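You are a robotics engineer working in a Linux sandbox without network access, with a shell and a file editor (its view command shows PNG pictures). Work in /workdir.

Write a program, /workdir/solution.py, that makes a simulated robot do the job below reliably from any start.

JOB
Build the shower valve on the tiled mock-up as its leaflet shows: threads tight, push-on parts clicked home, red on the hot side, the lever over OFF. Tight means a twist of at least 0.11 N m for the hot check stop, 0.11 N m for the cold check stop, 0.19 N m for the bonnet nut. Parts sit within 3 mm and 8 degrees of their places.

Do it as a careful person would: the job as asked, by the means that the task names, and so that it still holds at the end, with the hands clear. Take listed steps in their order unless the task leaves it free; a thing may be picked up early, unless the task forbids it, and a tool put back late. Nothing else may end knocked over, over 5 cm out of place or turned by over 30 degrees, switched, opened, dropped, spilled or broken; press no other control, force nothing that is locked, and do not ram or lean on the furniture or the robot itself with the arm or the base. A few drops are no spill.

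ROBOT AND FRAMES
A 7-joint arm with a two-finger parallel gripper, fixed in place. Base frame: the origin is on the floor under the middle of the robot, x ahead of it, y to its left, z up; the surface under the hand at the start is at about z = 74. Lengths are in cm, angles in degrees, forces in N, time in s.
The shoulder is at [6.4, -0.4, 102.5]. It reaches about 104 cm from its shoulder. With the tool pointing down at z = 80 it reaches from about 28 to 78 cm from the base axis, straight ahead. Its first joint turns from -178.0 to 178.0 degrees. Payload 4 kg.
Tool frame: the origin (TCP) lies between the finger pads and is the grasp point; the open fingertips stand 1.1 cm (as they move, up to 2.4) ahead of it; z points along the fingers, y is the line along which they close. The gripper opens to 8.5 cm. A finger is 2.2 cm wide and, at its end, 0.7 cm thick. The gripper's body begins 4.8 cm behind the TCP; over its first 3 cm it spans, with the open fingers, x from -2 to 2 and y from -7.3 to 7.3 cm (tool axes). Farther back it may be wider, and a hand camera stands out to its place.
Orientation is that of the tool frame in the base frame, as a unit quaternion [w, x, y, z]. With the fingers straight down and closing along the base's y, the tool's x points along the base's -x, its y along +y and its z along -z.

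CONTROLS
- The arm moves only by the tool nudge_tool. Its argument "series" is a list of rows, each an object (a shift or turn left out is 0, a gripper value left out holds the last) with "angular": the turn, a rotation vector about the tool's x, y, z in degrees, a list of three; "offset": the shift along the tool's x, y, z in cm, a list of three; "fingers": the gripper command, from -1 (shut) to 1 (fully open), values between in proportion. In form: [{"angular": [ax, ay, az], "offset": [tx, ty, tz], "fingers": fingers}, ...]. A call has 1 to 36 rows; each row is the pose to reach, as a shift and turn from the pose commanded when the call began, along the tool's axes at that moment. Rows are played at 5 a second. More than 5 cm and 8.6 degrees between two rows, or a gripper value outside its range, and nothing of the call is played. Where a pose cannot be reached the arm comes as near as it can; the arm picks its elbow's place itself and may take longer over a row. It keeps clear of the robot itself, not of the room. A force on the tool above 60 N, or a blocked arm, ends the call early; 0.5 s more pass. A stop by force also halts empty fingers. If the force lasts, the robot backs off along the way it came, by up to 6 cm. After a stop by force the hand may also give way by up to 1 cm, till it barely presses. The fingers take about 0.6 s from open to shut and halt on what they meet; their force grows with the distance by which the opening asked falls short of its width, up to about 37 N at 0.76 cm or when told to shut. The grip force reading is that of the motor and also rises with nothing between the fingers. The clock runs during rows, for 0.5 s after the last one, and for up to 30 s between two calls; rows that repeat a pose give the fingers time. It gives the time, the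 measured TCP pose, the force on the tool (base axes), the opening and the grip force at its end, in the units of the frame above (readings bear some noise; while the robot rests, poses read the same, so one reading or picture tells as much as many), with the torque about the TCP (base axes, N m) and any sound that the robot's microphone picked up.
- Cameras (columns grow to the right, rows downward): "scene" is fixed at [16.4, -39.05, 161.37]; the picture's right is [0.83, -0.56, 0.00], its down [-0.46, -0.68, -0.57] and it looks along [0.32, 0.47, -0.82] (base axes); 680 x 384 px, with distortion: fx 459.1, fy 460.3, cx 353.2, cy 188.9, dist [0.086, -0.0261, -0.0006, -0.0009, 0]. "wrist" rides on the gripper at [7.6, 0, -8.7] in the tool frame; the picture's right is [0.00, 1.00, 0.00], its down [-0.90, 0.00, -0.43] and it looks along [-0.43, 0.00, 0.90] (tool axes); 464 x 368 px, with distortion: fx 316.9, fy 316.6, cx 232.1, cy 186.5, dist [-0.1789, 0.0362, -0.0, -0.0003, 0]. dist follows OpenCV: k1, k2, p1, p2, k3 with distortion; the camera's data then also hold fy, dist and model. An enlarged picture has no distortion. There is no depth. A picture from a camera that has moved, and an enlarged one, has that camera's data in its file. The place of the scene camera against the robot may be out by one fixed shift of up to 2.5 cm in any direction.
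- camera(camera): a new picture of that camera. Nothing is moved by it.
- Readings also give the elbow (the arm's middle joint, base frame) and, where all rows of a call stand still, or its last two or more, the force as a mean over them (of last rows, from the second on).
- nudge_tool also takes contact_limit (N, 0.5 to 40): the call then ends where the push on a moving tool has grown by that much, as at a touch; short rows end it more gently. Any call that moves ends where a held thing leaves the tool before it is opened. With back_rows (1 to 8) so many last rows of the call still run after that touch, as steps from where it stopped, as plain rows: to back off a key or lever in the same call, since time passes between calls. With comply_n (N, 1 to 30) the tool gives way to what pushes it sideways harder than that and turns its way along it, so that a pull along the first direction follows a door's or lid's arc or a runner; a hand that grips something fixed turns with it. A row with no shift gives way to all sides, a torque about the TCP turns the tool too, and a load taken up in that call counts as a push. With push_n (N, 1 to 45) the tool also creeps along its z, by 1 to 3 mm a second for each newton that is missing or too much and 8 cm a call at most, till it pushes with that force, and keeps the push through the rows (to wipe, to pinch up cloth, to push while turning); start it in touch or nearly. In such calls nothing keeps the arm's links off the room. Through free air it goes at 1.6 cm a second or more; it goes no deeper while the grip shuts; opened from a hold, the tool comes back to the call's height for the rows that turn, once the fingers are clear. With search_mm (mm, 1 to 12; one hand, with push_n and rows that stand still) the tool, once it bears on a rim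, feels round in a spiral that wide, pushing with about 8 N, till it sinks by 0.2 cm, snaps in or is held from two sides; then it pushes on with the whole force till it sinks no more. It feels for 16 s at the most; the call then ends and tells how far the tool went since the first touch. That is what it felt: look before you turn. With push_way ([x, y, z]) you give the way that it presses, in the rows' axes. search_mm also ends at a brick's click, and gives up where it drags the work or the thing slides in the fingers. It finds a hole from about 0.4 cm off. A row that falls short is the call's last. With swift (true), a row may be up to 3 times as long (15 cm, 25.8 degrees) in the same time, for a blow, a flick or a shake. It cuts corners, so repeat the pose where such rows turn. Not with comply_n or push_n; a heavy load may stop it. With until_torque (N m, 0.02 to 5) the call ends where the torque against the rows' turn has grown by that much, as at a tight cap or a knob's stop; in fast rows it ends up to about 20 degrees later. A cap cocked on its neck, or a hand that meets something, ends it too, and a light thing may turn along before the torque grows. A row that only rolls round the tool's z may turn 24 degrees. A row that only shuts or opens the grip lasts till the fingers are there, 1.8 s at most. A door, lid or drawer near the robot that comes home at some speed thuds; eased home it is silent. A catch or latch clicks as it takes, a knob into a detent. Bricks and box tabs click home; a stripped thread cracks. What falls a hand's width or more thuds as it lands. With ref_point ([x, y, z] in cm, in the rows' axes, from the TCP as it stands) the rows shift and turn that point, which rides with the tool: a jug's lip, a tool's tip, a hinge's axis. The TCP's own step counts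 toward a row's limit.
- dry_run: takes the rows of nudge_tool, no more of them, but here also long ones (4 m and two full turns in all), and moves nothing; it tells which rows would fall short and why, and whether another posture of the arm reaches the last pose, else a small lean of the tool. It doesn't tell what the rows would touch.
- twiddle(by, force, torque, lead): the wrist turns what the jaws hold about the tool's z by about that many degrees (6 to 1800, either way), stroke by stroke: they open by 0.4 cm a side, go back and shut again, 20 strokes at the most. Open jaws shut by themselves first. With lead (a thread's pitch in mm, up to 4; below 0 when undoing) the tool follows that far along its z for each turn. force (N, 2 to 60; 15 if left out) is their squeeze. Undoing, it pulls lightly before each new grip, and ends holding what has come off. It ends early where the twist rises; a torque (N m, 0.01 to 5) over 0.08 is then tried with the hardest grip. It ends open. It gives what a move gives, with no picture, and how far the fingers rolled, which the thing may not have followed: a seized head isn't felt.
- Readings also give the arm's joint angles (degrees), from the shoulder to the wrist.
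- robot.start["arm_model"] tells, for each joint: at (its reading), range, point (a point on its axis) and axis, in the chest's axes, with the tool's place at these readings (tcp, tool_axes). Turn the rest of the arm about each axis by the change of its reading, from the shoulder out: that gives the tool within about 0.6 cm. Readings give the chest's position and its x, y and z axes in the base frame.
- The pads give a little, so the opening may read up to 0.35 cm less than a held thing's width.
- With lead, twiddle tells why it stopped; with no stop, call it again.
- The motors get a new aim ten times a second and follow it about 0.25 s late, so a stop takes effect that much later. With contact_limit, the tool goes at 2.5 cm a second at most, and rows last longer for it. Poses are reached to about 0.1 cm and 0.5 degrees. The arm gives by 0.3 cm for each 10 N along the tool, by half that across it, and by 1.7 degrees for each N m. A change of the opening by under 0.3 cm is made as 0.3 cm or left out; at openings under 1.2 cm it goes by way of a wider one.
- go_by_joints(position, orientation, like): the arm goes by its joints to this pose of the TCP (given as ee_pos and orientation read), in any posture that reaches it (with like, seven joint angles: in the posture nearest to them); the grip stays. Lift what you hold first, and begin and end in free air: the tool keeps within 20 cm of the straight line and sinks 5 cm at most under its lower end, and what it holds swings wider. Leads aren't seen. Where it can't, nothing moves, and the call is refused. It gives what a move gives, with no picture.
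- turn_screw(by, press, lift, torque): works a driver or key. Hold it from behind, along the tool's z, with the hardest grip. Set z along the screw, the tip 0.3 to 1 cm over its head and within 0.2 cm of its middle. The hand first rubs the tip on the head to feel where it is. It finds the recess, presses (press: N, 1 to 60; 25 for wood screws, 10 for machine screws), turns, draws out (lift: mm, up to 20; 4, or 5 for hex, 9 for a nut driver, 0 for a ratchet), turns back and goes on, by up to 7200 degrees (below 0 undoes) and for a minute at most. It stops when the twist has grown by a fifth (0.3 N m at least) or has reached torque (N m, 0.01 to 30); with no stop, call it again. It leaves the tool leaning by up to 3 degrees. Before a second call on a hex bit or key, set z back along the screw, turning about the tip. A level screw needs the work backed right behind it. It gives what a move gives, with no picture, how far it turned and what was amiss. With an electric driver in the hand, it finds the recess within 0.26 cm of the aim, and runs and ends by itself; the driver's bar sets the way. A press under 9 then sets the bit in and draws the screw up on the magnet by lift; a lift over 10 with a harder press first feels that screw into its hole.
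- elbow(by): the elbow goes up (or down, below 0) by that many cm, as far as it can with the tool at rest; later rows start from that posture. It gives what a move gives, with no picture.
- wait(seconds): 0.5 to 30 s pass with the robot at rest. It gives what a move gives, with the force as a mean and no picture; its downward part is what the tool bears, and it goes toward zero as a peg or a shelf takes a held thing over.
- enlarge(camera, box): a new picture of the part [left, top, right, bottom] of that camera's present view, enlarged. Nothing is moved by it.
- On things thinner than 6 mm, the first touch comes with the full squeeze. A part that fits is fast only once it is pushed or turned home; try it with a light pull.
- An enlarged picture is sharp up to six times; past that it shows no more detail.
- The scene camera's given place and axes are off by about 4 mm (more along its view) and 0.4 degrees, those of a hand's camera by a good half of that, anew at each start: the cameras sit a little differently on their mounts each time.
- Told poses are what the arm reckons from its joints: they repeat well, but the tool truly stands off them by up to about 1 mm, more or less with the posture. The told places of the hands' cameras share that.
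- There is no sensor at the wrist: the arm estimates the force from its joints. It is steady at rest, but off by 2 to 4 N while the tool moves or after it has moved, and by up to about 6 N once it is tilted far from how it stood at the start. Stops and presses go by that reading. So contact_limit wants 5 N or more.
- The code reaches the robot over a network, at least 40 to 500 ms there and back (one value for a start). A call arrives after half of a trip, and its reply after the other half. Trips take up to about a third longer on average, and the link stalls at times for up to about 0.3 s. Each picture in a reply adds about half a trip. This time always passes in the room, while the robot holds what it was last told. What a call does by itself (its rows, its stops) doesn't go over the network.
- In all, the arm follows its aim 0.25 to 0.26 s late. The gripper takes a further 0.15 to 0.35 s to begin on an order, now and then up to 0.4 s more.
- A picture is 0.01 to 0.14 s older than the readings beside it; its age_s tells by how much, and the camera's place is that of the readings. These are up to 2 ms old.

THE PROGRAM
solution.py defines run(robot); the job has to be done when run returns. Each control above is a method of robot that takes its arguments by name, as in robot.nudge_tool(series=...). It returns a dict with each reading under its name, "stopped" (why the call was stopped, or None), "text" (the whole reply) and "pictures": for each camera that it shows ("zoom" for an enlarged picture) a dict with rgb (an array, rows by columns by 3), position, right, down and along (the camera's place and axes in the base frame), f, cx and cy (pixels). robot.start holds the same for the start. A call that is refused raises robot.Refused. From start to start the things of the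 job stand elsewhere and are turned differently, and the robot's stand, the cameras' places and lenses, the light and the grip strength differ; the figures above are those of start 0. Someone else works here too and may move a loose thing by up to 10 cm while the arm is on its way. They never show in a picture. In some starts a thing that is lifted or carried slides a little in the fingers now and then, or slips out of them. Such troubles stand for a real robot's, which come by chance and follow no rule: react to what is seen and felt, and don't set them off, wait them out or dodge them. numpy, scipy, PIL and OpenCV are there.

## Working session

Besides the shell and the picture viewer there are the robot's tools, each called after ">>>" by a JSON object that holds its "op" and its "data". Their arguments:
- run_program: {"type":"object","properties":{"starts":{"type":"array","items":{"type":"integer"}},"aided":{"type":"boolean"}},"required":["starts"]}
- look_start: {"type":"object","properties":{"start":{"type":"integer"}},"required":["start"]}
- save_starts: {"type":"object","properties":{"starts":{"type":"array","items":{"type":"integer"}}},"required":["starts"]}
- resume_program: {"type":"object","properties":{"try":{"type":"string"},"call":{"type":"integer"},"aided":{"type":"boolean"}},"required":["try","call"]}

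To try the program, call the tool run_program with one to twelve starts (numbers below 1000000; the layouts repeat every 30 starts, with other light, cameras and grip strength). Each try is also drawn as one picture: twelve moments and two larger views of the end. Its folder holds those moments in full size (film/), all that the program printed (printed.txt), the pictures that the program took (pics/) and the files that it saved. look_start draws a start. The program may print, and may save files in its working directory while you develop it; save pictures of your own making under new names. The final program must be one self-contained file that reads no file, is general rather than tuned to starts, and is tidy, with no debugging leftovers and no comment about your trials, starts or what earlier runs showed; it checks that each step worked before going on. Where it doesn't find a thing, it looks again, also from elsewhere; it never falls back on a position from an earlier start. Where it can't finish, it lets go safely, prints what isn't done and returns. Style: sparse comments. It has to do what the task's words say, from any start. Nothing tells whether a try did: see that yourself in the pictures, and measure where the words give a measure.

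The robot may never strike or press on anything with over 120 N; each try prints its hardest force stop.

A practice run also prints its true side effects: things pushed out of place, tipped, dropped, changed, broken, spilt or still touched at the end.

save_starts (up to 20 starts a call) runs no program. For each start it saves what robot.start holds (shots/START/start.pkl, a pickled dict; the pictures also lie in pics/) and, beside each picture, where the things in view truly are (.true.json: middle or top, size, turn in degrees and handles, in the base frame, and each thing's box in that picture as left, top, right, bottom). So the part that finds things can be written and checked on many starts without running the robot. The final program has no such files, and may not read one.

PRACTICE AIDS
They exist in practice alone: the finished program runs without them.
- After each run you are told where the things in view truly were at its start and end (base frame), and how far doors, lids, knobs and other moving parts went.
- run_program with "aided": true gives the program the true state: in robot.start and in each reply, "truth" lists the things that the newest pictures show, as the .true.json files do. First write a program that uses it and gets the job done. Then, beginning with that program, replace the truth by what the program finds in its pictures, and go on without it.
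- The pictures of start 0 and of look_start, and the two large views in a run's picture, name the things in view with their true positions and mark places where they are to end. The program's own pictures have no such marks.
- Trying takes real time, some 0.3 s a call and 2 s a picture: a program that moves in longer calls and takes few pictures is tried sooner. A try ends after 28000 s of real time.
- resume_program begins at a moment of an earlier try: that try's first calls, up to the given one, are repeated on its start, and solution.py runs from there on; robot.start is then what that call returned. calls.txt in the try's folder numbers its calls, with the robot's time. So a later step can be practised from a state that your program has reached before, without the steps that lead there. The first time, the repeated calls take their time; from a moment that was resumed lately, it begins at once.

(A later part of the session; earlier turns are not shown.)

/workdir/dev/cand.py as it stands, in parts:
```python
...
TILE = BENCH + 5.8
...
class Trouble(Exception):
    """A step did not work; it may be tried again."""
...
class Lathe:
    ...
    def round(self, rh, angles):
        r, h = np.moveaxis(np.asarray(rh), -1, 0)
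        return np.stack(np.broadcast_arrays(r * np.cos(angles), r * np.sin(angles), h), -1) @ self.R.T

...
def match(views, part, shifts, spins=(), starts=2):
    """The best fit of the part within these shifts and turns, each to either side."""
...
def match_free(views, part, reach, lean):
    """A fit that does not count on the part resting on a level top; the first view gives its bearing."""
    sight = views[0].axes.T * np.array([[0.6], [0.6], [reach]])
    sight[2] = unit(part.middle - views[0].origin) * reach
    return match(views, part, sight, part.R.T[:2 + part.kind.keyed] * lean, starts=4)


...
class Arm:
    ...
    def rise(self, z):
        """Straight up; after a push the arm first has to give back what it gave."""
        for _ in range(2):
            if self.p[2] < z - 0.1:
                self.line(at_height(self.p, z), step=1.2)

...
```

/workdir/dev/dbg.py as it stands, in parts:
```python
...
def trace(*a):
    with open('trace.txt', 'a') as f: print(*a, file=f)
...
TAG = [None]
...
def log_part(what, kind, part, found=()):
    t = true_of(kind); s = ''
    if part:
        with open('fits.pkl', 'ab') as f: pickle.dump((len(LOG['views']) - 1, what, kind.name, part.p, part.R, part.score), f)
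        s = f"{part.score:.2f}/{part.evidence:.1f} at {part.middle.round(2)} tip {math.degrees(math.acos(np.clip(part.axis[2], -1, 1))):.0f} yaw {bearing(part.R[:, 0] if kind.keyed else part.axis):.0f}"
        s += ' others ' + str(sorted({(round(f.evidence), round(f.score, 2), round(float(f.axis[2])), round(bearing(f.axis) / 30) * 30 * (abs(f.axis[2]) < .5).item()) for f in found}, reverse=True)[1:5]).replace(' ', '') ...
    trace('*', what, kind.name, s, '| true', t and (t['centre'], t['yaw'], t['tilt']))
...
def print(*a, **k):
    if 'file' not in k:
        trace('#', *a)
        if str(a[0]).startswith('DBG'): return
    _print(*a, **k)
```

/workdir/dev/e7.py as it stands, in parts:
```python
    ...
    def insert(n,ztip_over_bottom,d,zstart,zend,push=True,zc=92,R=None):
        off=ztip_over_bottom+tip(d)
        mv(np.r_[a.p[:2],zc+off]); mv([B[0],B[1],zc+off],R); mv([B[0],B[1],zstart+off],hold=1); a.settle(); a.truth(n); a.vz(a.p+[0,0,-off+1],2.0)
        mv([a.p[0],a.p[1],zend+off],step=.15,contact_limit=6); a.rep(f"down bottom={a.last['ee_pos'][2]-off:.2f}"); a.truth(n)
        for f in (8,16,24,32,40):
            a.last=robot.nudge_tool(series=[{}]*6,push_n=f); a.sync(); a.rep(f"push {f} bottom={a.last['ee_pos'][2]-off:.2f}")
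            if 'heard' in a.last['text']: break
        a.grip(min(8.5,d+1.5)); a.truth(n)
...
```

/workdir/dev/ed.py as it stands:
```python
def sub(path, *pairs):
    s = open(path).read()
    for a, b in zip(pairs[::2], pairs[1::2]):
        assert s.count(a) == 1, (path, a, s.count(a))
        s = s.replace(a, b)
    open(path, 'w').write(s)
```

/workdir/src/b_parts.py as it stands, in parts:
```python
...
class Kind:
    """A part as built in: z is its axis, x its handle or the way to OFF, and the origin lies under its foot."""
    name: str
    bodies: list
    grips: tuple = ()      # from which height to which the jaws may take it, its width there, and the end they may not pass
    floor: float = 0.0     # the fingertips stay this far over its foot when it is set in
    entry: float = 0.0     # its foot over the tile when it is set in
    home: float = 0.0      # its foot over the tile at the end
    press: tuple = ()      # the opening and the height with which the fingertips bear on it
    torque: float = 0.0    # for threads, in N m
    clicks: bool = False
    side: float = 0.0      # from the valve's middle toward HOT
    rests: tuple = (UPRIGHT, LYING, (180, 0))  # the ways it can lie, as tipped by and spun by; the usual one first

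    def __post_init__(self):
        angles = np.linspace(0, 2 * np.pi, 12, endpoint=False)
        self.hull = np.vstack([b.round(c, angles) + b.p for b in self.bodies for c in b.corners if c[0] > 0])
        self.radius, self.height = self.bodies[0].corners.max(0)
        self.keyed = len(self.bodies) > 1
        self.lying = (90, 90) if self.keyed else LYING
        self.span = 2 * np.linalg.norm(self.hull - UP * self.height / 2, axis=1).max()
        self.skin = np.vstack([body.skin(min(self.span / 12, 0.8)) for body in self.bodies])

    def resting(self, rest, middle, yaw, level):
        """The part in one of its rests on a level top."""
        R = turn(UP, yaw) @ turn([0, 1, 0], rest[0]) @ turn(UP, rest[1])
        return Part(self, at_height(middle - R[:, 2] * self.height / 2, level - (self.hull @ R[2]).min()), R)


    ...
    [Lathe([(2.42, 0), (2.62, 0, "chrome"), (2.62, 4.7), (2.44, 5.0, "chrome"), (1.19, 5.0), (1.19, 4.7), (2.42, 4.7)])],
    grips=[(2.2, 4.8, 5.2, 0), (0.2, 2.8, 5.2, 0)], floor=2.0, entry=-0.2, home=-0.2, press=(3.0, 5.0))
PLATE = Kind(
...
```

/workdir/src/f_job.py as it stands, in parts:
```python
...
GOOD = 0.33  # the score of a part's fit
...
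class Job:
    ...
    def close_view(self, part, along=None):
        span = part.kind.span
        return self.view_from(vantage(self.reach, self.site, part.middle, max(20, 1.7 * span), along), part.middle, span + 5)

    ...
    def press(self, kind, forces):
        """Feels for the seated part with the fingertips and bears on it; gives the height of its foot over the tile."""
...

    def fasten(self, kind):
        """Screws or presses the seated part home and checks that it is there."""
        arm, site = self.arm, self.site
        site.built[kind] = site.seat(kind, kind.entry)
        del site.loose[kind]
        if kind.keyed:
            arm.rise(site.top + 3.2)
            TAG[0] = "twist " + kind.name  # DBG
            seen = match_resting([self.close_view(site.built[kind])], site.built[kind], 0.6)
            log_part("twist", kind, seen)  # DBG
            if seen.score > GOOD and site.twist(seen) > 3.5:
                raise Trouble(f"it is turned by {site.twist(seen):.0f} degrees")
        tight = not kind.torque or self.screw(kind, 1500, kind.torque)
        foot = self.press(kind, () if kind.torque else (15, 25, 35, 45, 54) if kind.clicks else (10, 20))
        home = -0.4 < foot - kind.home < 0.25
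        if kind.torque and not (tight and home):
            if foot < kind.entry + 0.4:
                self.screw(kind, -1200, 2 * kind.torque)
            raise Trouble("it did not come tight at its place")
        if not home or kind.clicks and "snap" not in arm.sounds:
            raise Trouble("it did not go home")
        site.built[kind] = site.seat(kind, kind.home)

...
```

```bash
cd /workdir; for n in 335 306 225; do echo "=========== $n"; f=runs/047_start$n/trace.txt; l=$(grep -n "passed its limit" $f | head -1 | cut -d: -f1); sed -n "$((l-26)),$((l+14))p" $f | cut -c1-300; done
```

```text
=========== 335
  762.8 nudge 2  [64.93, 3.01, 86.46] [-0.2, 0.3, 0.1] F [-4.8, 0.0, 12.5] w 1.35 j [3, 47, 0, 69, 0, 64, -3] 
# DBG foot 2.66
  764.2 nudge 3  [64.9, 3.03, 88.84] [-0.2, 0.1, 0.1] F [-0.3, 1.0, 0.2] w 1.35 j [3, 45, 0, 68, 0, 67, -3] 
  765.3 nudge 1  [64.92, 3.03, 89.65] [-0.2, 0.1, 0.1] F [0.5, 0.3, 0.1] w 1.35 j [3, 45, 0, 67, 0, 68, -3] 
# DBG == chrome sleeve 765.3
  767.2 nudge 1  [64.93, 3.03, 89.64] [-0.2, 0.1, 0.1] F [0.5, 0.4, 0.1] w 8.52 j [3, 45, 0, 67, 0, 68, -3] 
  770.5 nudge 12  [45.32, -10.52, 85.91] [-79.5, 12.2, 0.0] F [0.5, -0.6, 2.8] w 8.52 j [16, 28, 30, 115, -3, 36, -66] 
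  772.1 elbow 0 {'by': 30} [45.33, -10.52, 85.92] [-80.1, 12.4, -0.1] F [0.8, -1.5, 2.5] w 8.52 j [7, 26, 18, 115, 6, 36, -76] ['out of reach, approached as far as the arm can: row 1']
  view 38 inspect chrome sleeve
* first chrome sleeve 0.83/36.3 at [ 45.32 -11.41  76.5 ] tip 0 yaw 0 others [(19,0.51,-1,0),(2,0.28,0,-150),(-2,0.14,0,-30),(-6,0.1,0,-30)] | true ([45.4, -11.4, 76.5], -36.0, 0)
  777.7 nudge 11  [49.83, -13.05, 84.54] [-19.7, -24.2, 0.1] F [-1.1, 1.6, -2.0] w 8.52 j [-21, 50, -7, 73, 4, 82, -6] 
  view 39 inspect chrome sleeve
* inspect chrome sleeve 0.78/61.9 at [ 45.32 -11.4   76.5 ] tip 0 yaw 0 others [(29,0.47,-1,0)] | true ([45.4, -11.4, 76.5], -36.0, 0)
# DBG soundness 0.73
# DBG grasp None [ 45.32 -11.4   78.08] [-20.   0.  -0.] 5.2 [0.   0.   1.58]
  781.0 nudge 1  [49.84, -13.06, 84.57] [-19.8, -24.1, 0.1] F [-1.2, 1.8, -1.9] w 6.72 j [-21, 50, -7, 73, 4, 81, -6] 
  783.0 nudge 5  [45.33, -11.38, 81.91] [-19.7, 0.1, 0.2] F [1.2, 0.3, 1.3] w 6.72 j [-22, 32, -7, 112, 6, 36, -9] 
  view 40 hover chrome sleeve
* hover chrome sleeve 0.78/92.8 at [ 45.32 -11.4   76.5 ] tip 0 yaw 0 others [(31,0.78,1,0)] | true ([45.4, -11.4, 76.5], -36.0, 0)
  785.2 nudge 2  [45.35, -11.38, 81.9] [-19.7, -0.0, 0.2] F [1.1, 0.4, 1.2] w 6.72 j [-22, 32, -7, 111, 6, 36, -9] 
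  787.7 nudge 8 {'contact_limit': 7} [45.31, -11.48, 78.03] [-19.7, -0.0, 0.2] F [0.2, 0.9, 0.1] w 6.72 j [-21, 37, -6, 113, 7, 30, -10] 
  789.0 nudge 2  [45.31, -11.45, 78.04] [-20.1, -0.1, -0.1] F [0.6, 0.4, 0.6] w 6.72 j [-21, 37, -7, 113, 9, 31, -12] 
  790.2 nudge 2  [45.32, -11.46, 78.13] [-20.1, -0.1, -0.1] F [-0.1, 0.6, 0.4] w 6.72 j [-21, 37, -7, 113, 9, 31, -12] 
  791.5 nudge 2  [45.27, -11.33, 78.01] [-19.7, -0.0, 0.2] F [-0.2, 0.7, 0.2] w 6.72 j [-22, 37, -8, 113, 8, 30, -11] 
  793.5 nudge 1  [45.29, -11.33, 78.03] [-19.7, -0.0, 0.2] F [-0.1, 0.7, 0.3] w 5.25 j [-22, 37, -8, 113, 9, 30, -11] 
# DBG out [-0. -0. -0.]
  795.9 nudge 4 {'contact_limit': 30} [45.29, -11.35, 80.67] [-19.7, 0.1, 0.4] F [0.0, 0.3, 0.5] w 5.49 j [-22, 34, -8, 112, 8, 34, -11] ['stops so far: 1, the hardest at 60 N', 'stopped in row 4: the force on the tool passed its limit at 60 N (the readings are from after the stop); the commanded po
# chrome sleeve: stopped in row 4: the force on the tool passed its limit at 60 N (the readings are from after the stop); the commanded pose is now the measured one
  797.5 nudge 4  [45.33, -11.37, 84.67] [-19.7, 0.2, 0.3] F [0.5, 1.5, 0.3] w 5.28 j [-23, 29, -9, 110, 6, 41, -10] ['stops so far: 1, the hardest at 60 N']
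  800.9 nudge 12  [59.9, -20.07, 80.08] [-15.3, -0.0, 0.2] F [-0.6, 0.9, 0.8] w 5.28 j [-25, 50, -8, 76, 8, 54, 0] ['stops so far: 1, the hardest at 60 N']
  view 41 held chrome sleeve
* held chrome sleeve 0.10/-6.2 d [0.27 0.16 0.11] w [ 0.   1.5 -0. ] 0.18/-2.0 d [-1.29 -0.01 -0.41] w [-0.  -0.9  0. ] 0.25/1.0 d [-1.13 -0.02 -0.67] w [ 0.  36.4 -0. ] at [ 60.12 -20.29  78.42] | true ([45.6, -11.4, 76.5], -35.0, 0)
  803.5 nudge 2  [59.88, -20.06, 80.09] [-15.3, -0.0, 0.1] F [-0.3, 1.1, 0.9] w 5.28 j [-25, 50, -8, 76, 8, 54, 0] ['stops so far: 1, the hardest at 60 N']
  804.8 nudge 2  [60.03, -20.03, 80.07] [-14.8, -0.2, -0.3] F [-0.1, 0.3, 0.8] w 5.28 j [-25, 50, -8, 76, 8, 54, 0] ['stops so far: 1, the hardest at 60 N']
  806.0 nudge 2  [59.95, -19.99, 80.08] [-14.8, -0.0, 0.2] F [0.6, -0.4, 1.1] w 5.28 j [-25, 50, -9, 76, 8, 54, 0] ['stops so far: 1, the hardest at 60 N']
  808.5 nudge 8 {'contact_limit': 7} [59.93, -19.99, 77.82] [-14.8, -0.0, 0.1] F [1.0, 0.1, 1.1] w 5.28 j [-25, 52, -8, 77, 8, 52, 0] ['stops so far: 1, the hardest at 60 N']
  810.2 nudge 1  [59.94, -19.99, 77.85] [-14.8, 0.3, 0.2] F [0.5, 1.0, 0.6] w 6.21 j [-25, 52, -8, 77, 8, 51, 0] ['stops so far: 1, the hardest at 60 N']
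  811.9 nudge 4  [59.86, -19.95, 83.87] [-14.8, 0.3, 0.2] F [1.8, 0.8, 0.4] w 6.21 j [-25, 47, -9, 75, 7, 58, 0] ['stops so far: 1, the hardest at 60 N']
  813.5 nudge 1  [59.87, -19.96, 83.84] [-14.8, 0.3, 0.2] F [1.9, 0.5, 0.5] w 8.49 j [-25, 47, -9, 75, 7, 58, 0] ['stops so far: 1, the hardest at 60 N']
  815.1 nudge 4  [59.0, -19.66, 85.58] [-19.8, 12.1, 0.2] F [1.1, 1.2, 1.9] w 8.49 j [-25, 38, -8, 91, 7, 39, -5] ['stops so far: 1, the hardest at 60 N']
  view 42 inspect chrome sleeve
=========== 306
  903.6 nudge 8 {'contact_limit': 7} [39.58, -61.71, 78.12] [-59.9, 7.8, -0.2] F [1.2, -0.2, 1.1] w 6.72 j [-62, 63, -1, 51, 1, 58, 1] 
  904.8 nudge 2  [39.6, -61.75, 78.17] [-59.9, 7.8, -0.2] F [1.1, -0.1, 0.7] w 6.72 j [-62, 63, -1, 51, 1, 58, 1] 
  906.7 nudge 1  [39.59, -61.76, 78.17] [-59.9, 7.8, -0.2] F [1.0, -0.2, 0.9] w 5.2 j [-62, 63, -1, 51, 1, 58, 1] 
# DBG out [-0. -0. -0.]
  908.5 nudge 4 {'contact_limit': 30} [39.6, -61.76, 80.73] [-59.9, 7.8, -0.2] F [1.9, 0.0, -0.1] w 5.2 j [-62, 61, -1, 50, 1, 61, 1] 
  912.7 nudge 17  [51.5, -40.29, 91.59] [-15.0, 8.2, -0.2] F [0.8, -1.5, -1.7] w 5.2 j [-51, 42, -15, 71, 8, 61, 22] 
  view 60 held chrome sleeve
* held chrome sleeve 0.76/28.8 d [-0.01 -0.   -0.02] w [ 0.   0.1 -0. ] 0.76/28.8 d [-0.03 -0.   -0.  ] w [-0.  -0.1  0. ] 0.76/28.8 d [-0.02 -0.   -0.01] w [ 0.   0.1 -0. ] at [ 51.59 -40.33  89.95] | true ([51.6, -40.3, 89.9], 158.0, 1)
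  915.5 nudge 2  [51.52, -40.31, 91.59] [-15.1, 8.2, -0.2] F [0.2, -0.8, -0.9] w 5.2 j [-51, 42, -15, 71, 8, 61, 22] 
  921.9 nudge 27 {'contact_limit': 7} [51.55, -40.27, 83.79] [-15.1, 8.2, -0.2] F [0.6, 0.6, 0.0] w 5.2 j [-51, 47, -14, 76, 9, 50, 22] ["stopped in row 27: the force on the tool changed by as much as was asked; the commanded pose now lies on the row's line, as far along as the tool got"]
  922.9 nudge 1 {'contact_limit': 7} [51.51, -40.31, 83.79] [-15.1, 8.2, -0.1] F [0.9, 1.5, 3.4] w 5.2 j [-51, 47, -14, 76, 8, 50, 22] 
# DBG short [ 0.02 -0.01  0.03] 
  924.3 nudge 1  [51.45, -40.27, 83.51] [-15.1, 8.2, -0.1] F [-0.3, -1.1, 0.2] w 6.12 j [-51, 48, -14, 76, 8, 50, 22] 
  926.2 nudge 6  [51.48, -40.36, 89.7] [-15.1, 8.3, -0.1] F [1.2, -0.3, 1.2] w 6.12 j [-51, 43, -14, 72, 7, 58, 23] 
  927.7 nudge 3  [51.58, -40.3, 89.68] [-15.1, -0.1, 0.1] F [-0.3, 0.7, 0.3] w 6.12 j [-47, 48, -12, 61, 9, 72, 21] 
  929.0 nudge 1  [51.56, -40.32, 89.68] [-15.1, -0.1, 0.1] F [-0.4, 0.5, 0.3] w 3.0 j [-47, 48, -12, 61, 9, 72, 21] 
  930.2 nudge 2  [51.56, -40.32, 89.68] [-15.1, -0.1, 0.1] F [-0.5, 0.6, 0.5] w 3.0 j [-47, 48, -12, 61, 9, 72, 21] 
  933.6 nudge 12 {'contact_limit': 7} [51.56, -40.43, 86.94] [-15.1, -0.1, -0.0] F [-1.0, 0.9, 2.0] w 3.0 j [-47, 50, -11, 63, 9, 68, 21] ["stopped in row 12: the force on the tool changed by as much as was asked; the commanded pose now lies on the row's line, as far along as the tool got"]
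  935.1 nudge 3 {'contact_limit': 7} [51.57, -40.39, 86.94] [-15.1, -0.0, 0.1] F [0.1, -0.1, 0.9] w 3.0 j [-47, 50, -11, 63, 9, 68, 21] ["stopped in row 3: the force on the tool changed by as much as was asked; the commanded pose now lies on the row's line, as far along as the tool got"]
# DBG touch -0.18
  936.9 nudge 5 {'push_n': 10} [51.61, -40.23, 86.93] [-14.9, 0.3, 0.0] F [0.9, 3.1, 11.2] w 3.04 j [-47, 50, -12, 64, 9, 67, 21] 
# DBG push 10 [51.61, -40.23, 86.93] [0.9, 3.1, 11.2] 
  938.7 nudge 5 {'push_n': 20} [51.59, -40.24, 86.92] [-14.9, 0.6, -0.0] F [-0.2, 3.2, 20.2] w 3.08 j [-47, 50, -12, 64, 9, 67, 21] 
# DBG push 20 [51.59, -40.24, 86.92] [-0.2, 3.2, 20.2] 
  939.9 nudge 2  [51.61, -40.24, 86.93] [-14.9, 0.2, 0.1] F [-1.3, 4.5, 13.3] w 3.04 j [-47, 50, -11, 63, 9, 68, 21] 
# DBG foot -0.2
  941.0 nudge 3  [51.67, -40.22, 86.95] [-14.9, -0.1, 0.1] F [-0.3, 1.0, 1.7] w 3.0 j [-47, 50, -11, 63, 9, 68, 21] ['stops so far: 1, the hardest at 60 N', 'stopped in row 2: the force on the tool passed its limit at 60 N (the readings are from after the stop); the commanded pose is now the measure
# chrome sleeve: stopped in row 2: the force on the tool passed its limit at 60 N (the readings are from after the stop); the commanded pose is now the measured one
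  942.6 nudge 4  [51.58, -40.2, 91.0] [-14.9, 0.0, -0.0] F [-0.7, 0.1, 1.1] w 3.0 j [-47, 48, -11, 60, 9, 73, 21] ['stops so far: 1, the hardest at 60 N']
  944.2 nudge 1  [51.6, -40.22, 90.95] [-14.9, -0.0, 0.1] F [-0.1, -0.4, 1.2] w 8.53 j [-47, 48, -11, 60, 9, 73, 21] ['stops so far: 1, the hardest at 60 N']
  946.2 nudge 6  [50.88, -39.7, 91.48] [-44.9, 12.2, 0.2] F [1.1, 0.1, -0.1] w 8.53 j [-44, 37, -4, 80, 4, 51, -6] ['stops so far: 1, the hardest at 60 N']
  view 61 inspect chrome sleeve
* first chrome sleeve 0.92/39.5 at [ 51.61 -40.33  82.14] tip 1 yaw 122 others [(38,0.9,1,0)] | true ([51.6, -40.3, 82.1], 155.0, 0)
  953.3 nudge 16  [47.64, -43.1, 90.21] [214.9, -24.0, 0.3] F [0.7, 0.0, 0.5] w 8.53 j [-55, 46, 7, 68, -31, 70, -73] ['stops so far: 1, the hardest at 60 N']
  view 62 inspect chrome sleeve
* inspect chrome sleeve 0.88/70.6 at [ 51.59 -40.27  82.11] tip 0 yaw -162 others [(67,0.85,1,0),(37,0.61,-1,0),(2,0.24,1,0),(2,0.24,0,150)] | true ([51.6, -40.3, 82.1], 155.0, 0)
# DBG soundness 0.85
  967.8 nudge 5  [51.52, -40.38, 89.73] [214.9, -0.3, 0.1] F [0.4, -1.0, 0.0] w 8.53 j [-33, 48, 19, 62, -15, 72, -94] ['stops so far: 1, the hardest at 60 N']
  969.4 nudge 1  [51.5, -40.38, 89.72] [214.9, -0.3, 0.1] F [0.2, -0.9, -0.1] w 3.0 j [-33, 48, 19, 62, -15, 72, -94] ['stops so far: 1, the hardest at 60 N']
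  970.5 nudge 2  [51.5, -40.38, 89.72] [214.9, -0.3, 0.1] F [0.3, -0.9, -0.2] w 3.0 j [-33, 48, 19, 62, -15, 72, -94] ['stops so far: 1, the hardest at 60 N']
  971.7 nudge 2  [51.63, -40.3, 89.58] [214.9, -0.3, 0.1] F [-0.9, -1.7, 0.4] w 3.0 j [-33, 48, 19, 62, -15, 72, -94] ['stops so far: 1, the hardest at 60 N']
=========== 225
  707.2 nudge 2  [48.27, -3.59, 81.86] [0.2, -0.1, 0.2] F [0.5, 0.1, 0.6] w 6.73 j [-8, 34, -3, 109, 3, 38, 3] 
  708.2 nudge 2  [48.28, -3.62, 81.98] [-0.2, -0.1, -0.3] F [-0.2, -0.2, 0.6] w 6.73 j [-7, 33, -3, 109, 3, 38, 2] 
  710.4 nudge 8 {'contact_limit': 7} [48.24, -3.61, 78.15] [-0.3, -0.2, -0.3] F [0.4, 0.0, 0.3] w 6.73 j [-6, 38, -2, 110, 3, 32, 2] 
  711.4 nudge 2  [48.24, -3.61, 78.15] [-0.3, -0.1, -0.3] F [0.4, 0.0, 0.6] w 6.73 j [-6, 38, -2, 110, 3, 32, 2] 
  712.4 nudge 2  [48.22, -3.65, 78.11] [0.1, 0.2, -0.0] F [0.9, 0.5, -0.5] w 6.73 j [-7, 38, -3, 110, 3, 32, 2] 
  713.4 nudge 2  [48.17, -3.64, 78.05] [0.1, 0.1, -0.0] F [0.9, 0.4, -0.6] w 6.73 j [-7, 38, -3, 111, 3, 32, 2] 
  715.1 nudge 1  [48.17, -3.64, 78.05] [0.1, 0.1, -0.0] F [0.7, 0.1, -0.8] w 5.2 j [-7, 38, -3, 110, 3, 32, 2] 
# DBG out [ 0. -0. -0.]
  716.7 nudge 4 {'contact_limit': 30} [48.23, -3.63, 80.58] [0.1, 0.2, -0.0] F [0.9, 1.1, -0.8] w 5.2 j [-7, 35, -3, 110, 3, 36, 2] 
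  720.4 nudge 15  [65.05, 3.04, 91.46] [44.8, -0.0, 0.3] F [2.3, 0.6, -0.4] w 5.2 j [-4, 45, -14, 64, 10, 72, 35] 
  view 38 held chrome sleeve
* held chrome sleeve 0.80/29.7 d [0.03 0.01 0.01] w [-0.  -0.3 -0. ] 0.80/29.7 d [ 0.05  0.   -0.02] w [-0.  -0.3 -0. ] 0.80/29.6 d [ 0.05  0.   -0.02] w [-0.  -0.3 -0. ] at [65.09  3.06 89.85] | true ([65.1, 3.0, 89.9], 19.0, 0)
  722.8 nudge 2  [65.03, 3.03, 91.48] [44.8, -0.0, 0.3] F [2.2, 0.7, -0.6] w 5.2 j [-4, 45, -14, 64, 10, 72, 35] 
  723.8 nudge 2  [64.92, 2.94, 91.58] [45.2, 0.6, -0.3] F [1.3, -0.3, -1.1] w 5.2 j [-4, 45, -14, 65, 10, 71, 36] 
  724.7 nudge 2  [64.93, 3.03, 91.53] [45.2, 0.3, 0.2] F [0.9, -0.3, -1.1] w 5.2 j [-4, 45, -14, 65, 10, 71, 36] 
  730.9 nudge 28 {'contact_limit': 7} [64.97, 3.0, 83.65] [45.2, 0.1, 0.1] F [1.7, -1.5, 3.7] w 5.2 j [-4, 50, -13, 70, 11, 61, 35] 
# DBG short [-0.01  0.   -0.04] 
  732.2 nudge 1  [64.91, 3.0, 83.46] [45.2, 0.1, 0.1] F [2.0, -1.0, -0.2] w 6.12 j [-4, 50, -13, 71, 12, 60, 35] 
  734.0 nudge 6  [64.95, 2.97, 89.65] [45.2, 0.3, 0.1] F [0.7, 0.6, -1.2] w 6.12 j [-4, 46, -14, 66, 10, 69, 36] 
  735.0 nudge 2  [64.96, 2.98, 89.66] [45.2, 0.3, 0.1] F [0.5, 0.7, -1.2] w 6.12 j [-4, 46, -14, 66, 10, 69, 36] 
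  736.2 nudge 1  [64.95, 3.04, 89.66] [45.0, 0.0, -0.0] F [1.0, 0.8, -1.0] w 3.03 j [-4, 46, -14, 66, 11, 69, 35] 
  737.2 nudge 2  [64.95, 3.04, 89.68] [45.0, -0.0, -0.1] F [1.0, 0.8, -1.2] w 3.03 j [-4, 46, -14, 66, 11, 69, 35] 
  738.2 nudge 2  [65.04, 3.03, 89.57] [45.0, 0.0, -0.0] F [0.8, 0.5, -0.5] w 3.03 j [-4, 46, -14, 66, 11, 69, 35] 
  741.3 nudge 12 {'contact_limit': 7} [65.04, 2.96, 86.95] [45.0, 0.0, -0.0] F [1.7, 0.7, 0.6] w 3.03 j [-4, 48, -14, 68, 11, 65, 35] ["stopped in row 12: the force on the tool changed by as much as was asked; the commanded pose now lies on the row's line, as far along as the tool got"]
  742.7 nudge 3 {'contact_limit': 7} [65.04, 2.97, 86.95] [45.0, 0.0, -0.0] F [1.7, 0.1, 0.5] w 3.03 j [-4, 48, -14, 68, 11, 65, 35] ["stopped in row 3: the force on the tool changed by as much as was asked; the commanded pose now lies on the row's line, as far along as the tool got"]
# DBG touch -0.17
  743.9 nudge 5 {'push_n': 10} [64.98, 2.9, 86.99] [44.9, 0.0, -0.3] F [2.1, -0.9, -0.9] w 3.03 j [-4, 48, -13, 68, 11, 65, 35] ['stops so far: 1, the hardest at 60 N', 'stopped in row 4: the force on the tool passed its limit at 60 N (the readings are from after the stop); the commanded pose is now
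# DBG push 10 [64.98, 2.9, 86.99] [2.1, -0.9, -0.9] 
  745.6 nudge 5 {'push_n': 20} [65.01, 2.9, 86.91] [44.9, 0.4, -0.5] F [-2.3, -1.8, 20.7] w 3.13 j [-4, 47, -13, 69, 11, 64, 35] ['stops so far: 1, the hardest at 60 N']
# DBG push 20 [65.01, 2.9, 86.91] [-2.3, -1.8, 20.7] 
  746.6 nudge 2  [65.1, 2.86, 86.94] [44.9, 0.1, -0.1] F [-2.9, -1.2, 13.5] w 3.09 j [-4, 48, -13, 68, 11, 65, 35] ['stops so far: 1, the hardest at 60 N']
# DBG foot -0.21
  747.8 nudge 3  [65.1, 2.88, 88.74] [44.8, 0.1, -0.3] F [2.2, -0.3, -0.2] w 3.03 j [-4, 46, -14, 67, 11, 67, 35] ['stops so far: 1, the hardest at 60 N']
  748.6 nudge 1  [65.03, 2.85, 89.67] [44.9, 0.1, -0.3] F [1.9, -0.3, -0.4] w 3.03 j [-4, 46, -14, 66, 11, 69, 35] ['stops so far: 1, the hardest at 60 N']
# DBG == trim plate 748.6
  750.2 nudge 1  [65.06, 2.87, 89.67] [44.9, 0.1, -0.3] F [1.5, -0.2, -0.4] w 8.53 j [-4, 46, -14, 66, 11, 69, 35] ['stops so far: 1, the hardest at 60 N']
  753.2 nudge 11  [63.44, 28.96, 94.15] [20.3, 11.8, -0.1] F [1.6, -0.3, 0.8] w 8.53 j [24, 42, -7, 65, 7, 61, -11] ['stops so far: 1, the hardest at 60 N']
  view 39 inspect trim plate
* first trim plate 0.69/76.8 at [62.37 28.46 75.65] tip 0 yaw -37 others [(76,0.68,1,0),(-22,0.08,1,0)] | true ([62.4, 28.5, 75.6], 53.0, 0)
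  758.7 nudge 16  [64.35, 16.76, 89.83] [-79.8, -24.1, -0.1] F [0.4, 0.7, -0.4] w 8.53 j [5, 49, 3, 64, -27, 73, -74] ['stops so far: 1, the hardest at 60 N']
  view 40 inspect trim plate
```

```bash
cd /workdir && ls runs/*/trace.txt | wc -l; for f in $(grep -l "passed its limit" runs/*/trace.txt); do l=$(grep -n "passed its limit" $f | head -1 | cut -d: -f1); echo "$f: $(head -$l $f | grep 'DBG ==' | tail -1 | cut -c1-40) | $(sed -n ${l}p $f | cut -c1-120)"; done; grep -l "passed its limit" runs/*/printed.txt; grep -c "DBG == chrome sleeve" runs/*/trace.txt | grep -v ":0" | wc -l; grep "passed its limit" runs/047_start335/trace.txt | head -1
```

```text
118
runs/025_start42/trace.txt: # DBG == chrome sleeve 1070.9 |   1255.5 nudge 12 {'contact_limit': 7} [60.14, 7.88, 86.94] [89.7, 0.0, -0.5] F [-0.6, 1.0, 0.5] w 3.01 j [15, 41, 13, 8
runs/047_start225/trace.txt: # DBG == chrome sleeve 690.7 |   743.9 nudge 5 {'push_n': 10} [64.98, 2.9, 86.99] [44.9, 0.0, -0.3] F [2.1, -0.9, -0.9] w 3.03 j [-4, 48, -13, 68, 11, 
runs/047_start306/trace.txt: # DBG == chrome sleeve 876.3 |   941.0 nudge 3  [51.67, -40.22, 86.95] [-14.9, -0.1, 0.1] F [-0.3, 1.0, 1.7] w 3.0 j [-47, 50, -11, 63, 9, 68, 21] ['st
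runs/047_start335/trace.txt: # DBG == chrome sleeve 765.3 |   795.9 nudge 4 {'contact_limit': 30} [45.29, -11.35, 80.67] [-19.7, 0.1, 0.4] F [0.0, 0.3, 0.5] w 5.49 j [-22, 34, -8, 
runs/025_start42/printed.txt
runs/047_start306/printed.txt
runs/047_start335/printed.txt
74
  795.9 nudge 4 {'contact_limit': 30} [45.29, -11.35, 80.67] [-19.7, 0.1, 0.4] F [0.0, 0.3, 0.5] w 5.49 j [-22, 34, -8, 112, 8, 34, -11] ['stops so far: 1, the hardest at 60 N', 'stopped in row 4: the force on the tool passed its limit at 60 N (the readings are from after the stop); the commanded pose is now the measured one']
```

```bash
cd /workdir && f=runs/025_start42/trace.txt; l=$(grep -n "passed its limit" $f | head -1 | cut -d: -f1); sed -n "$((l-9)),$((l+3))p" $f | cut -c1-200; grep -rh "hardest at" runs/*/trace.txt runs/*/printed.txt | grep -o "hardest at [0-9]* N" | sort | uniq -c; python3 - <<'E'
import glob,re,collections,numpy as np
rows=collections.defaultdict(list)
for f in sorted(glob.glob('/workdir/runs/*/trace.txt')):
    if int(f.split('/')[3][:3])<21: continue
    k=None; cur={}
    for l in open(f):
        if l.startswith('# DBG =='): k=' '.join(l.split()[3:-1]); cur={}
        m=re.match(r'# DBG (short|searched) \[(.*?)\]',l)
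        if m: cur['short']=float(m.group(2).split()[2]); cur['searched']=m.group(1)=='searched'
        m=re.match(r'# DBG touch (\S+)',l)
        if m: cur['touch']=float(m.group(1))
        m=re.match(r'# DBG foot (\S+)',l)
        if m and 'touch' in cur: rows[k].append((cur.get('short',np.nan),cur['touch'],float(m.group(1)),cur.get('searched',0),f)); cur={}
for k in ('scald limit ring','chrome sleeve','trim plate'):
    a=np.array([r[:4] for r in rows[k]],float)
    print(k,len(a),'searched',a[:,3].sum())
    for i,n in enumerate(('short','touch','foot')): print('  ',n,np.nanpercentile(a[:,i],[0,5,50,95,100]).round(2))
    print('   gain by push',np.percentile(a[:,1]-a[:,2],[0,50,95,100]).round(2))
E
```

```text
  1234.1 nudge 2  [59.93, 7.19, 91.34] [90.0, 66.1, 0.1] F [0.3, 1.8, -1.7] w 5.2 j [-29, 58, -15, 76, -49, 81, 132] 
  1240.6 nudge 28 {'contact_limit': 7} [59.97, 7.21, 83.41] [90.1, 66.2, -0.0] F [1.5, 0.4, 2.6] w 5.2 j [-29, 66, -14, 76, -49, 77, 139] 
# DBG short -0.04 
  1242.5 nudge 1  [59.98, 7.21, 83.4] [90.1, 66.2, -0.0] F [2.1, 0.8, -0.4] w 6.08 j [-29, 66, -14, 76, -49, 77, 139] 
  1244.7 nudge 6  [60.0, 7.22, 89.69] [90.1, 66.2, -0.0] F [2.7, 2.4, -1.9] w 6.08 j [-29, 60, -15, 77, -49, 80, 134] 
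  1247.6 nudge 10  [59.99, 8.01, 89.65] [90.2, 0.2, 0.3] F [-1.6, -0.1, 0.0] w 6.08 j [16, 40, 13, 78, -10, 64, 89] 
  1249.2 nudge 1  [59.99, 8.0, 89.66] [90.2, 0.2, 0.3] F [-1.6, -0.1, 0.1] w 3.01 j [16, 40, 13, 78, -10, 64, 89] 
  1250.6 nudge 2  [59.99, 8.0, 89.66] [90.2, 0.2, 0.3] F [-1.4, -0.1, 0.0] w 3.01 j [16, 40, 13, 78, -10, 64, 89] 
  1252.1 nudge 2  [59.95, 7.92, 89.65] [89.8, -0.1, -0.2] F [-1.5, -0.4, 1.1] w 3.01 j [16, 39, 13, 79, -9, 63, 89] 
  1255.5 nudge 12 {'contact_limit': 7} [60.14, 7.88, 86.94] [89.7, 0.0, -0.5] F [-0.6, 1.0, 0.5] w 3.01 j [15, 41, 13, 81, -10, 59, 89] ['stops so far: 1, the hardest at 86 N', 'stopped in row 12: the
# chrome sleeve: stopped in row 12: the force on the tool passed its limit at 86 N (the readings are from after the stop); the commanded pose is now the measured one
  1257.3 nudge 4  [60.15, 7.85, 90.96] [89.7, 0.0, -0.6] F [-1.5, -1.4, -1.2] w 3.01 j [15, 38, 13, 78, -9, 64, 88] ['stops so far: 1, the hardest at 86 N']
  1259.5 nudge 1  [60.13, 7.87, 90.87] [89.7, 0.0, -0.5] F [-1.4, -1.4, -1.3] w 8.51 j [15, 38, 13, 78, -9, 64, 88] ['stops so far: 1, the hardest at 86 N']
    525 hardest at 60 N
     16 hardest at 79 N
    370 hardest at 86 N
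scald limit ring 68 searched 0.0
   short [-0.15 -0.13  0.    0.06  0.1 ]
   touch [2.6  2.66 2.72 2.76 2.78]
   foot [2.58 2.64 2.71 2.74 2.78]
   gain by push [-0.04  0.02  0.03  0.04]
chrome sleeve 70 searched 1.0
   short [-0.04 -0.04 -0.01  0.05  0.25]
   touch [-0.28 -0.23 -0.17 -0.13 -0.13]
   foot [-0.42 -0.26 -0.2  -0.16 -0.13]
   gain by push [-0.02  0.02  0.07  0.19]
trim plate 69 searched 0.0
   short [-0.09 -0.08 -0.01  0.01  0.02]
   touch [-0.15 -0.11 -0.04 -0.    0.01]
   foot [-0.29 -0.13 -0.02  0.03  0.21]
   gain by push [-0.24 -0.02  0.05  0.18]
```

```bash
cd /workdir && f=$(grep -l "hardest at 79" runs/*/trace.txt runs/*/printed.txt); echo $f; for g in $f; do l=$(grep -n "hardest at 79" $g | head -1 | cut -d: -f1); sed -n "$((l-6)),$((l+1))p" $g | cut -c1-330; done; grep -h "^\* twist" runs/04*/trace.txt | cut -c1-150 | head -30
```

```text
runs/007_start0/printed.txt
   TRUTH mixer cartridge ([63.5, -14.6, 75.8], 'yaw', 153.0, 'tilt', 90, [73.7, 77.8])
push 12 bottom=74.91 t 353.9 p [60.04, 7.97, 80.38] F [-5.1, -1.7, 13.4] Tz 0.05 w 0.0 29.6 j7 -8.1 []
push 25 bottom=74.91 t 355.8 p [60.04, 7.97, 80.38] F [-9.1, -2.4, 25.3] Tz 0.05 w 0.0 30.1 j7 -8.1 []
push 40 bottom=74.91 t 357.7 p [60.04, 7.97, 80.38] F [-14.6, -3.2, 40.4] Tz 0.06 w 0.0 29.3 j7 -8.1 []
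   TRUTH mixer cartridge ([63.5, -14.6, 75.8], 'yaw', 153.0, 'tilt', 90, [73.7, 77.8])
   TRUTH mixer cartridge ([63.5, -14.6, 75.8], 'yaw', 153.0, 'tilt', 90, [73.7, 77.8])
grip t 373.8 p [60.19, 6.23, 82.39] F [-7.6, -2.9, 6.9] Tz 0.35 w 0.8 36.9 j7 -5.0 ['stops so far: 3, the hardest at 79 N']
above t 378.6 p [60.35, 6.3, 82.58] F [1.7, 0.3, -4.1] Tz 0.08 w 0.72 36.4 j7 -7.6 ['stops so far: 6, the hardest at 79 N', 'stopped in row 3: the arm was blocked (hand on something outside); the commanded pose is now the measured one']
* twist trim plate 0.63/58.6 at [ 55.05 -36.73  81.45] tip 0 yaw 135 | true ([55.1, -36.8, 81.4], -135.0, 0)
* twist lever 0.68/28.7 at [ 55.19 -36.77  86.75] tip 0 yaw 134 | true ([52.9, -34.4, 86.7], -136.0, 0)
* twist trim plate 0.67/64.0 at [65.01  3.01 81.45] tip 0 yaw 180 | true ([65.0, 3.0, 81.4], -91.0, 0)
* twist lever 0.68/28.4 at [65.1   2.98 86.75] tip 0 yaw -179 | true ([61.8, 2.9, 86.7], -89.0, 0)
* twist trim plate 0.63/59.8 at [59.92 27.92 81.45] tip 0 yaw 180 | true ([60.0, 27.9, 81.4], -90.0, 0)
* twist lever 0.66/27.0 at [60.04 28.06 86.75] tip 0 yaw 179 | true ([56.8, 28.1, 86.7], -91.0, 0)
* twist trim plate 0.73/73.4 at [ 55.   -36.77  81.45] tip 0 yaw 135 | true ([55.1, -36.8, 81.4], -135.0, 0)
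* twist lever 0.65/26.8 at [ 55.17 -36.7   86.75] tip 0 yaw 133 | true ([53.0, -34.3, 86.7], -137.0, 0)
* twist trim plate 0.69/67.3 at [59.97 27.93 81.45] tip 0 yaw 180 | true ([60.0, 28.0, 81.4], -90.0, 0)
* twist lever 0.63/25.5 at [60.02 27.96 86.75] tip 0 yaw 180 | true ([56.8, 28.0, 86.7], -91.0, 0)
* twist trim plate 0.51/41.1 at [ 55.28 -36.76  81.45] tip 0 yaw 136 | true ([55.2, -36.8, 81.4], -134.0, 0)
* twist lever 0.54/19.6 at [ 55.31 -36.69  86.75] tip 0 yaw 134 | true ([53.0, -34.4, 86.8], -136.0, 0)
* twist trim plate 0.69/68.8 at [59.91  8.02 81.45] tip 0 yaw -180 | true ([60.0, 8.0, 81.4], -90.0, 0)
* twist lever 0.68/28.3 at [60.03  8.   86.75] tip 0 yaw -179 | true ([56.8, 8.0, 86.7], -90.0, 0)
* twist trim plate 0.66/63.2 at [ 51.55 -40.3   81.45] tip 0 yaw 135 | true ([51.6, -40.3, 81.4], -135.0, 0)
* twist lever 0.66/27.1 at [ 51.62 -40.43  86.75] tip 0 yaw 136 | true ([49.3, -38.1, 86.7], -135.0, 0)
* twist trim plate 0.62/56.4 at [65.04  2.91 81.45] tip 0 yaw -180 | true ([65.1, 2.9, 81.4], -90.0, 0)
* twist lever 0.64/25.8 at [65.01  2.96 86.75] tip 0 yaw -179 | true ([61.8, 3.0, 86.7], -90.0, 0)
* twist trim plate 0.65/62.0 at [60.    3.   81.45] tip 0 yaw 180 | true ([60.1, 3.0, 81.4], -90.0, 0)
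* twist lever 0.66/27.3 at [60.05  2.91 86.75] tip 0 yaw -180 | true ([56.8, 3.0, 86.7], -90.0, 0)
* twist trim plate 0.56/48.5 at [60.    8.02 81.45] tip 0 yaw 180 | true ([60.0, 8.0, 81.4], -90.0, 0)
* twist lever 0.66/27.1 at [60.    7.96 86.75] tip 0 yaw -180 | true ([56.7, 8.0, 86.7], -90.0, 0)
* twist trim plate 0.76/77.9 at [59.89  7.9  81.45] tip 0 yaw 180 | true ([59.9, 8.0, 81.4], -90.0, 0)
* twist lever 0.65/26.8 at [60.    8.   86.75] tip 0 yaw 177 | true ([56.8, 8.2, 86.7], -94.0, 0)
```

```bash
cd /workdir && python3 - <<'E'
import sys
sys.path.insert(0,'dev')
from ed import sub
sub('src/b_parts.py', "floor=2.0, entry=-0.2, home=-0.2, press=(3.0, 5.0))", "floor=2.0, entry=-0.2, home=-0.2)")
sub('src/b_parts.py', "# the opening and the height with which the fingertips bear on it", "# the opening and the height with which the fingertips bear on it, unless it only slides on")
sub('src/f_job.py', '''    def fasten(self, kind):
''', '''    def see_foot(self, kind):
        """Looks at the seated part from two sides; gives the height of its foot over the tile."""
        part = self.site.built[kind]
        self.arm.rise(self.site.top + 3.2)
        TAG[0] = "foot " + kind.name  # DBG
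        seen = match_free([self.close_view(part), self.close_view(part, part.axis)], part, 1, 5)
        log_part("foot", kind, seen)  # DBG
        if seen.score < GOOD:
            raise Trouble("it is not seen on its seat")
        return seen.p[2] - TILE

    def fasten(self, kind):
''')
sub('src/f_job.py', '''        foot = self.press(kind, () if kind.torque else (15, 25, 35, 45, 54) if kind.clicks else (10, 20))
''', '''        forces = () if kind.torque else (15, 25, 35, 45, 54) if kind.clicks else (10, 20)
        foot = self.press(kind, forces) if kind.press else self.see_foot(kind)
''')
E
grep -n "\.press" src/*.py; ./build.sh
```

```text
src/f_job.py:388:        arm, (opening, height) = self.arm, kind.press
src/f_job.py:426:        foot = self.press(kind, forces) if kind.press else self.see_foot(kind)
```

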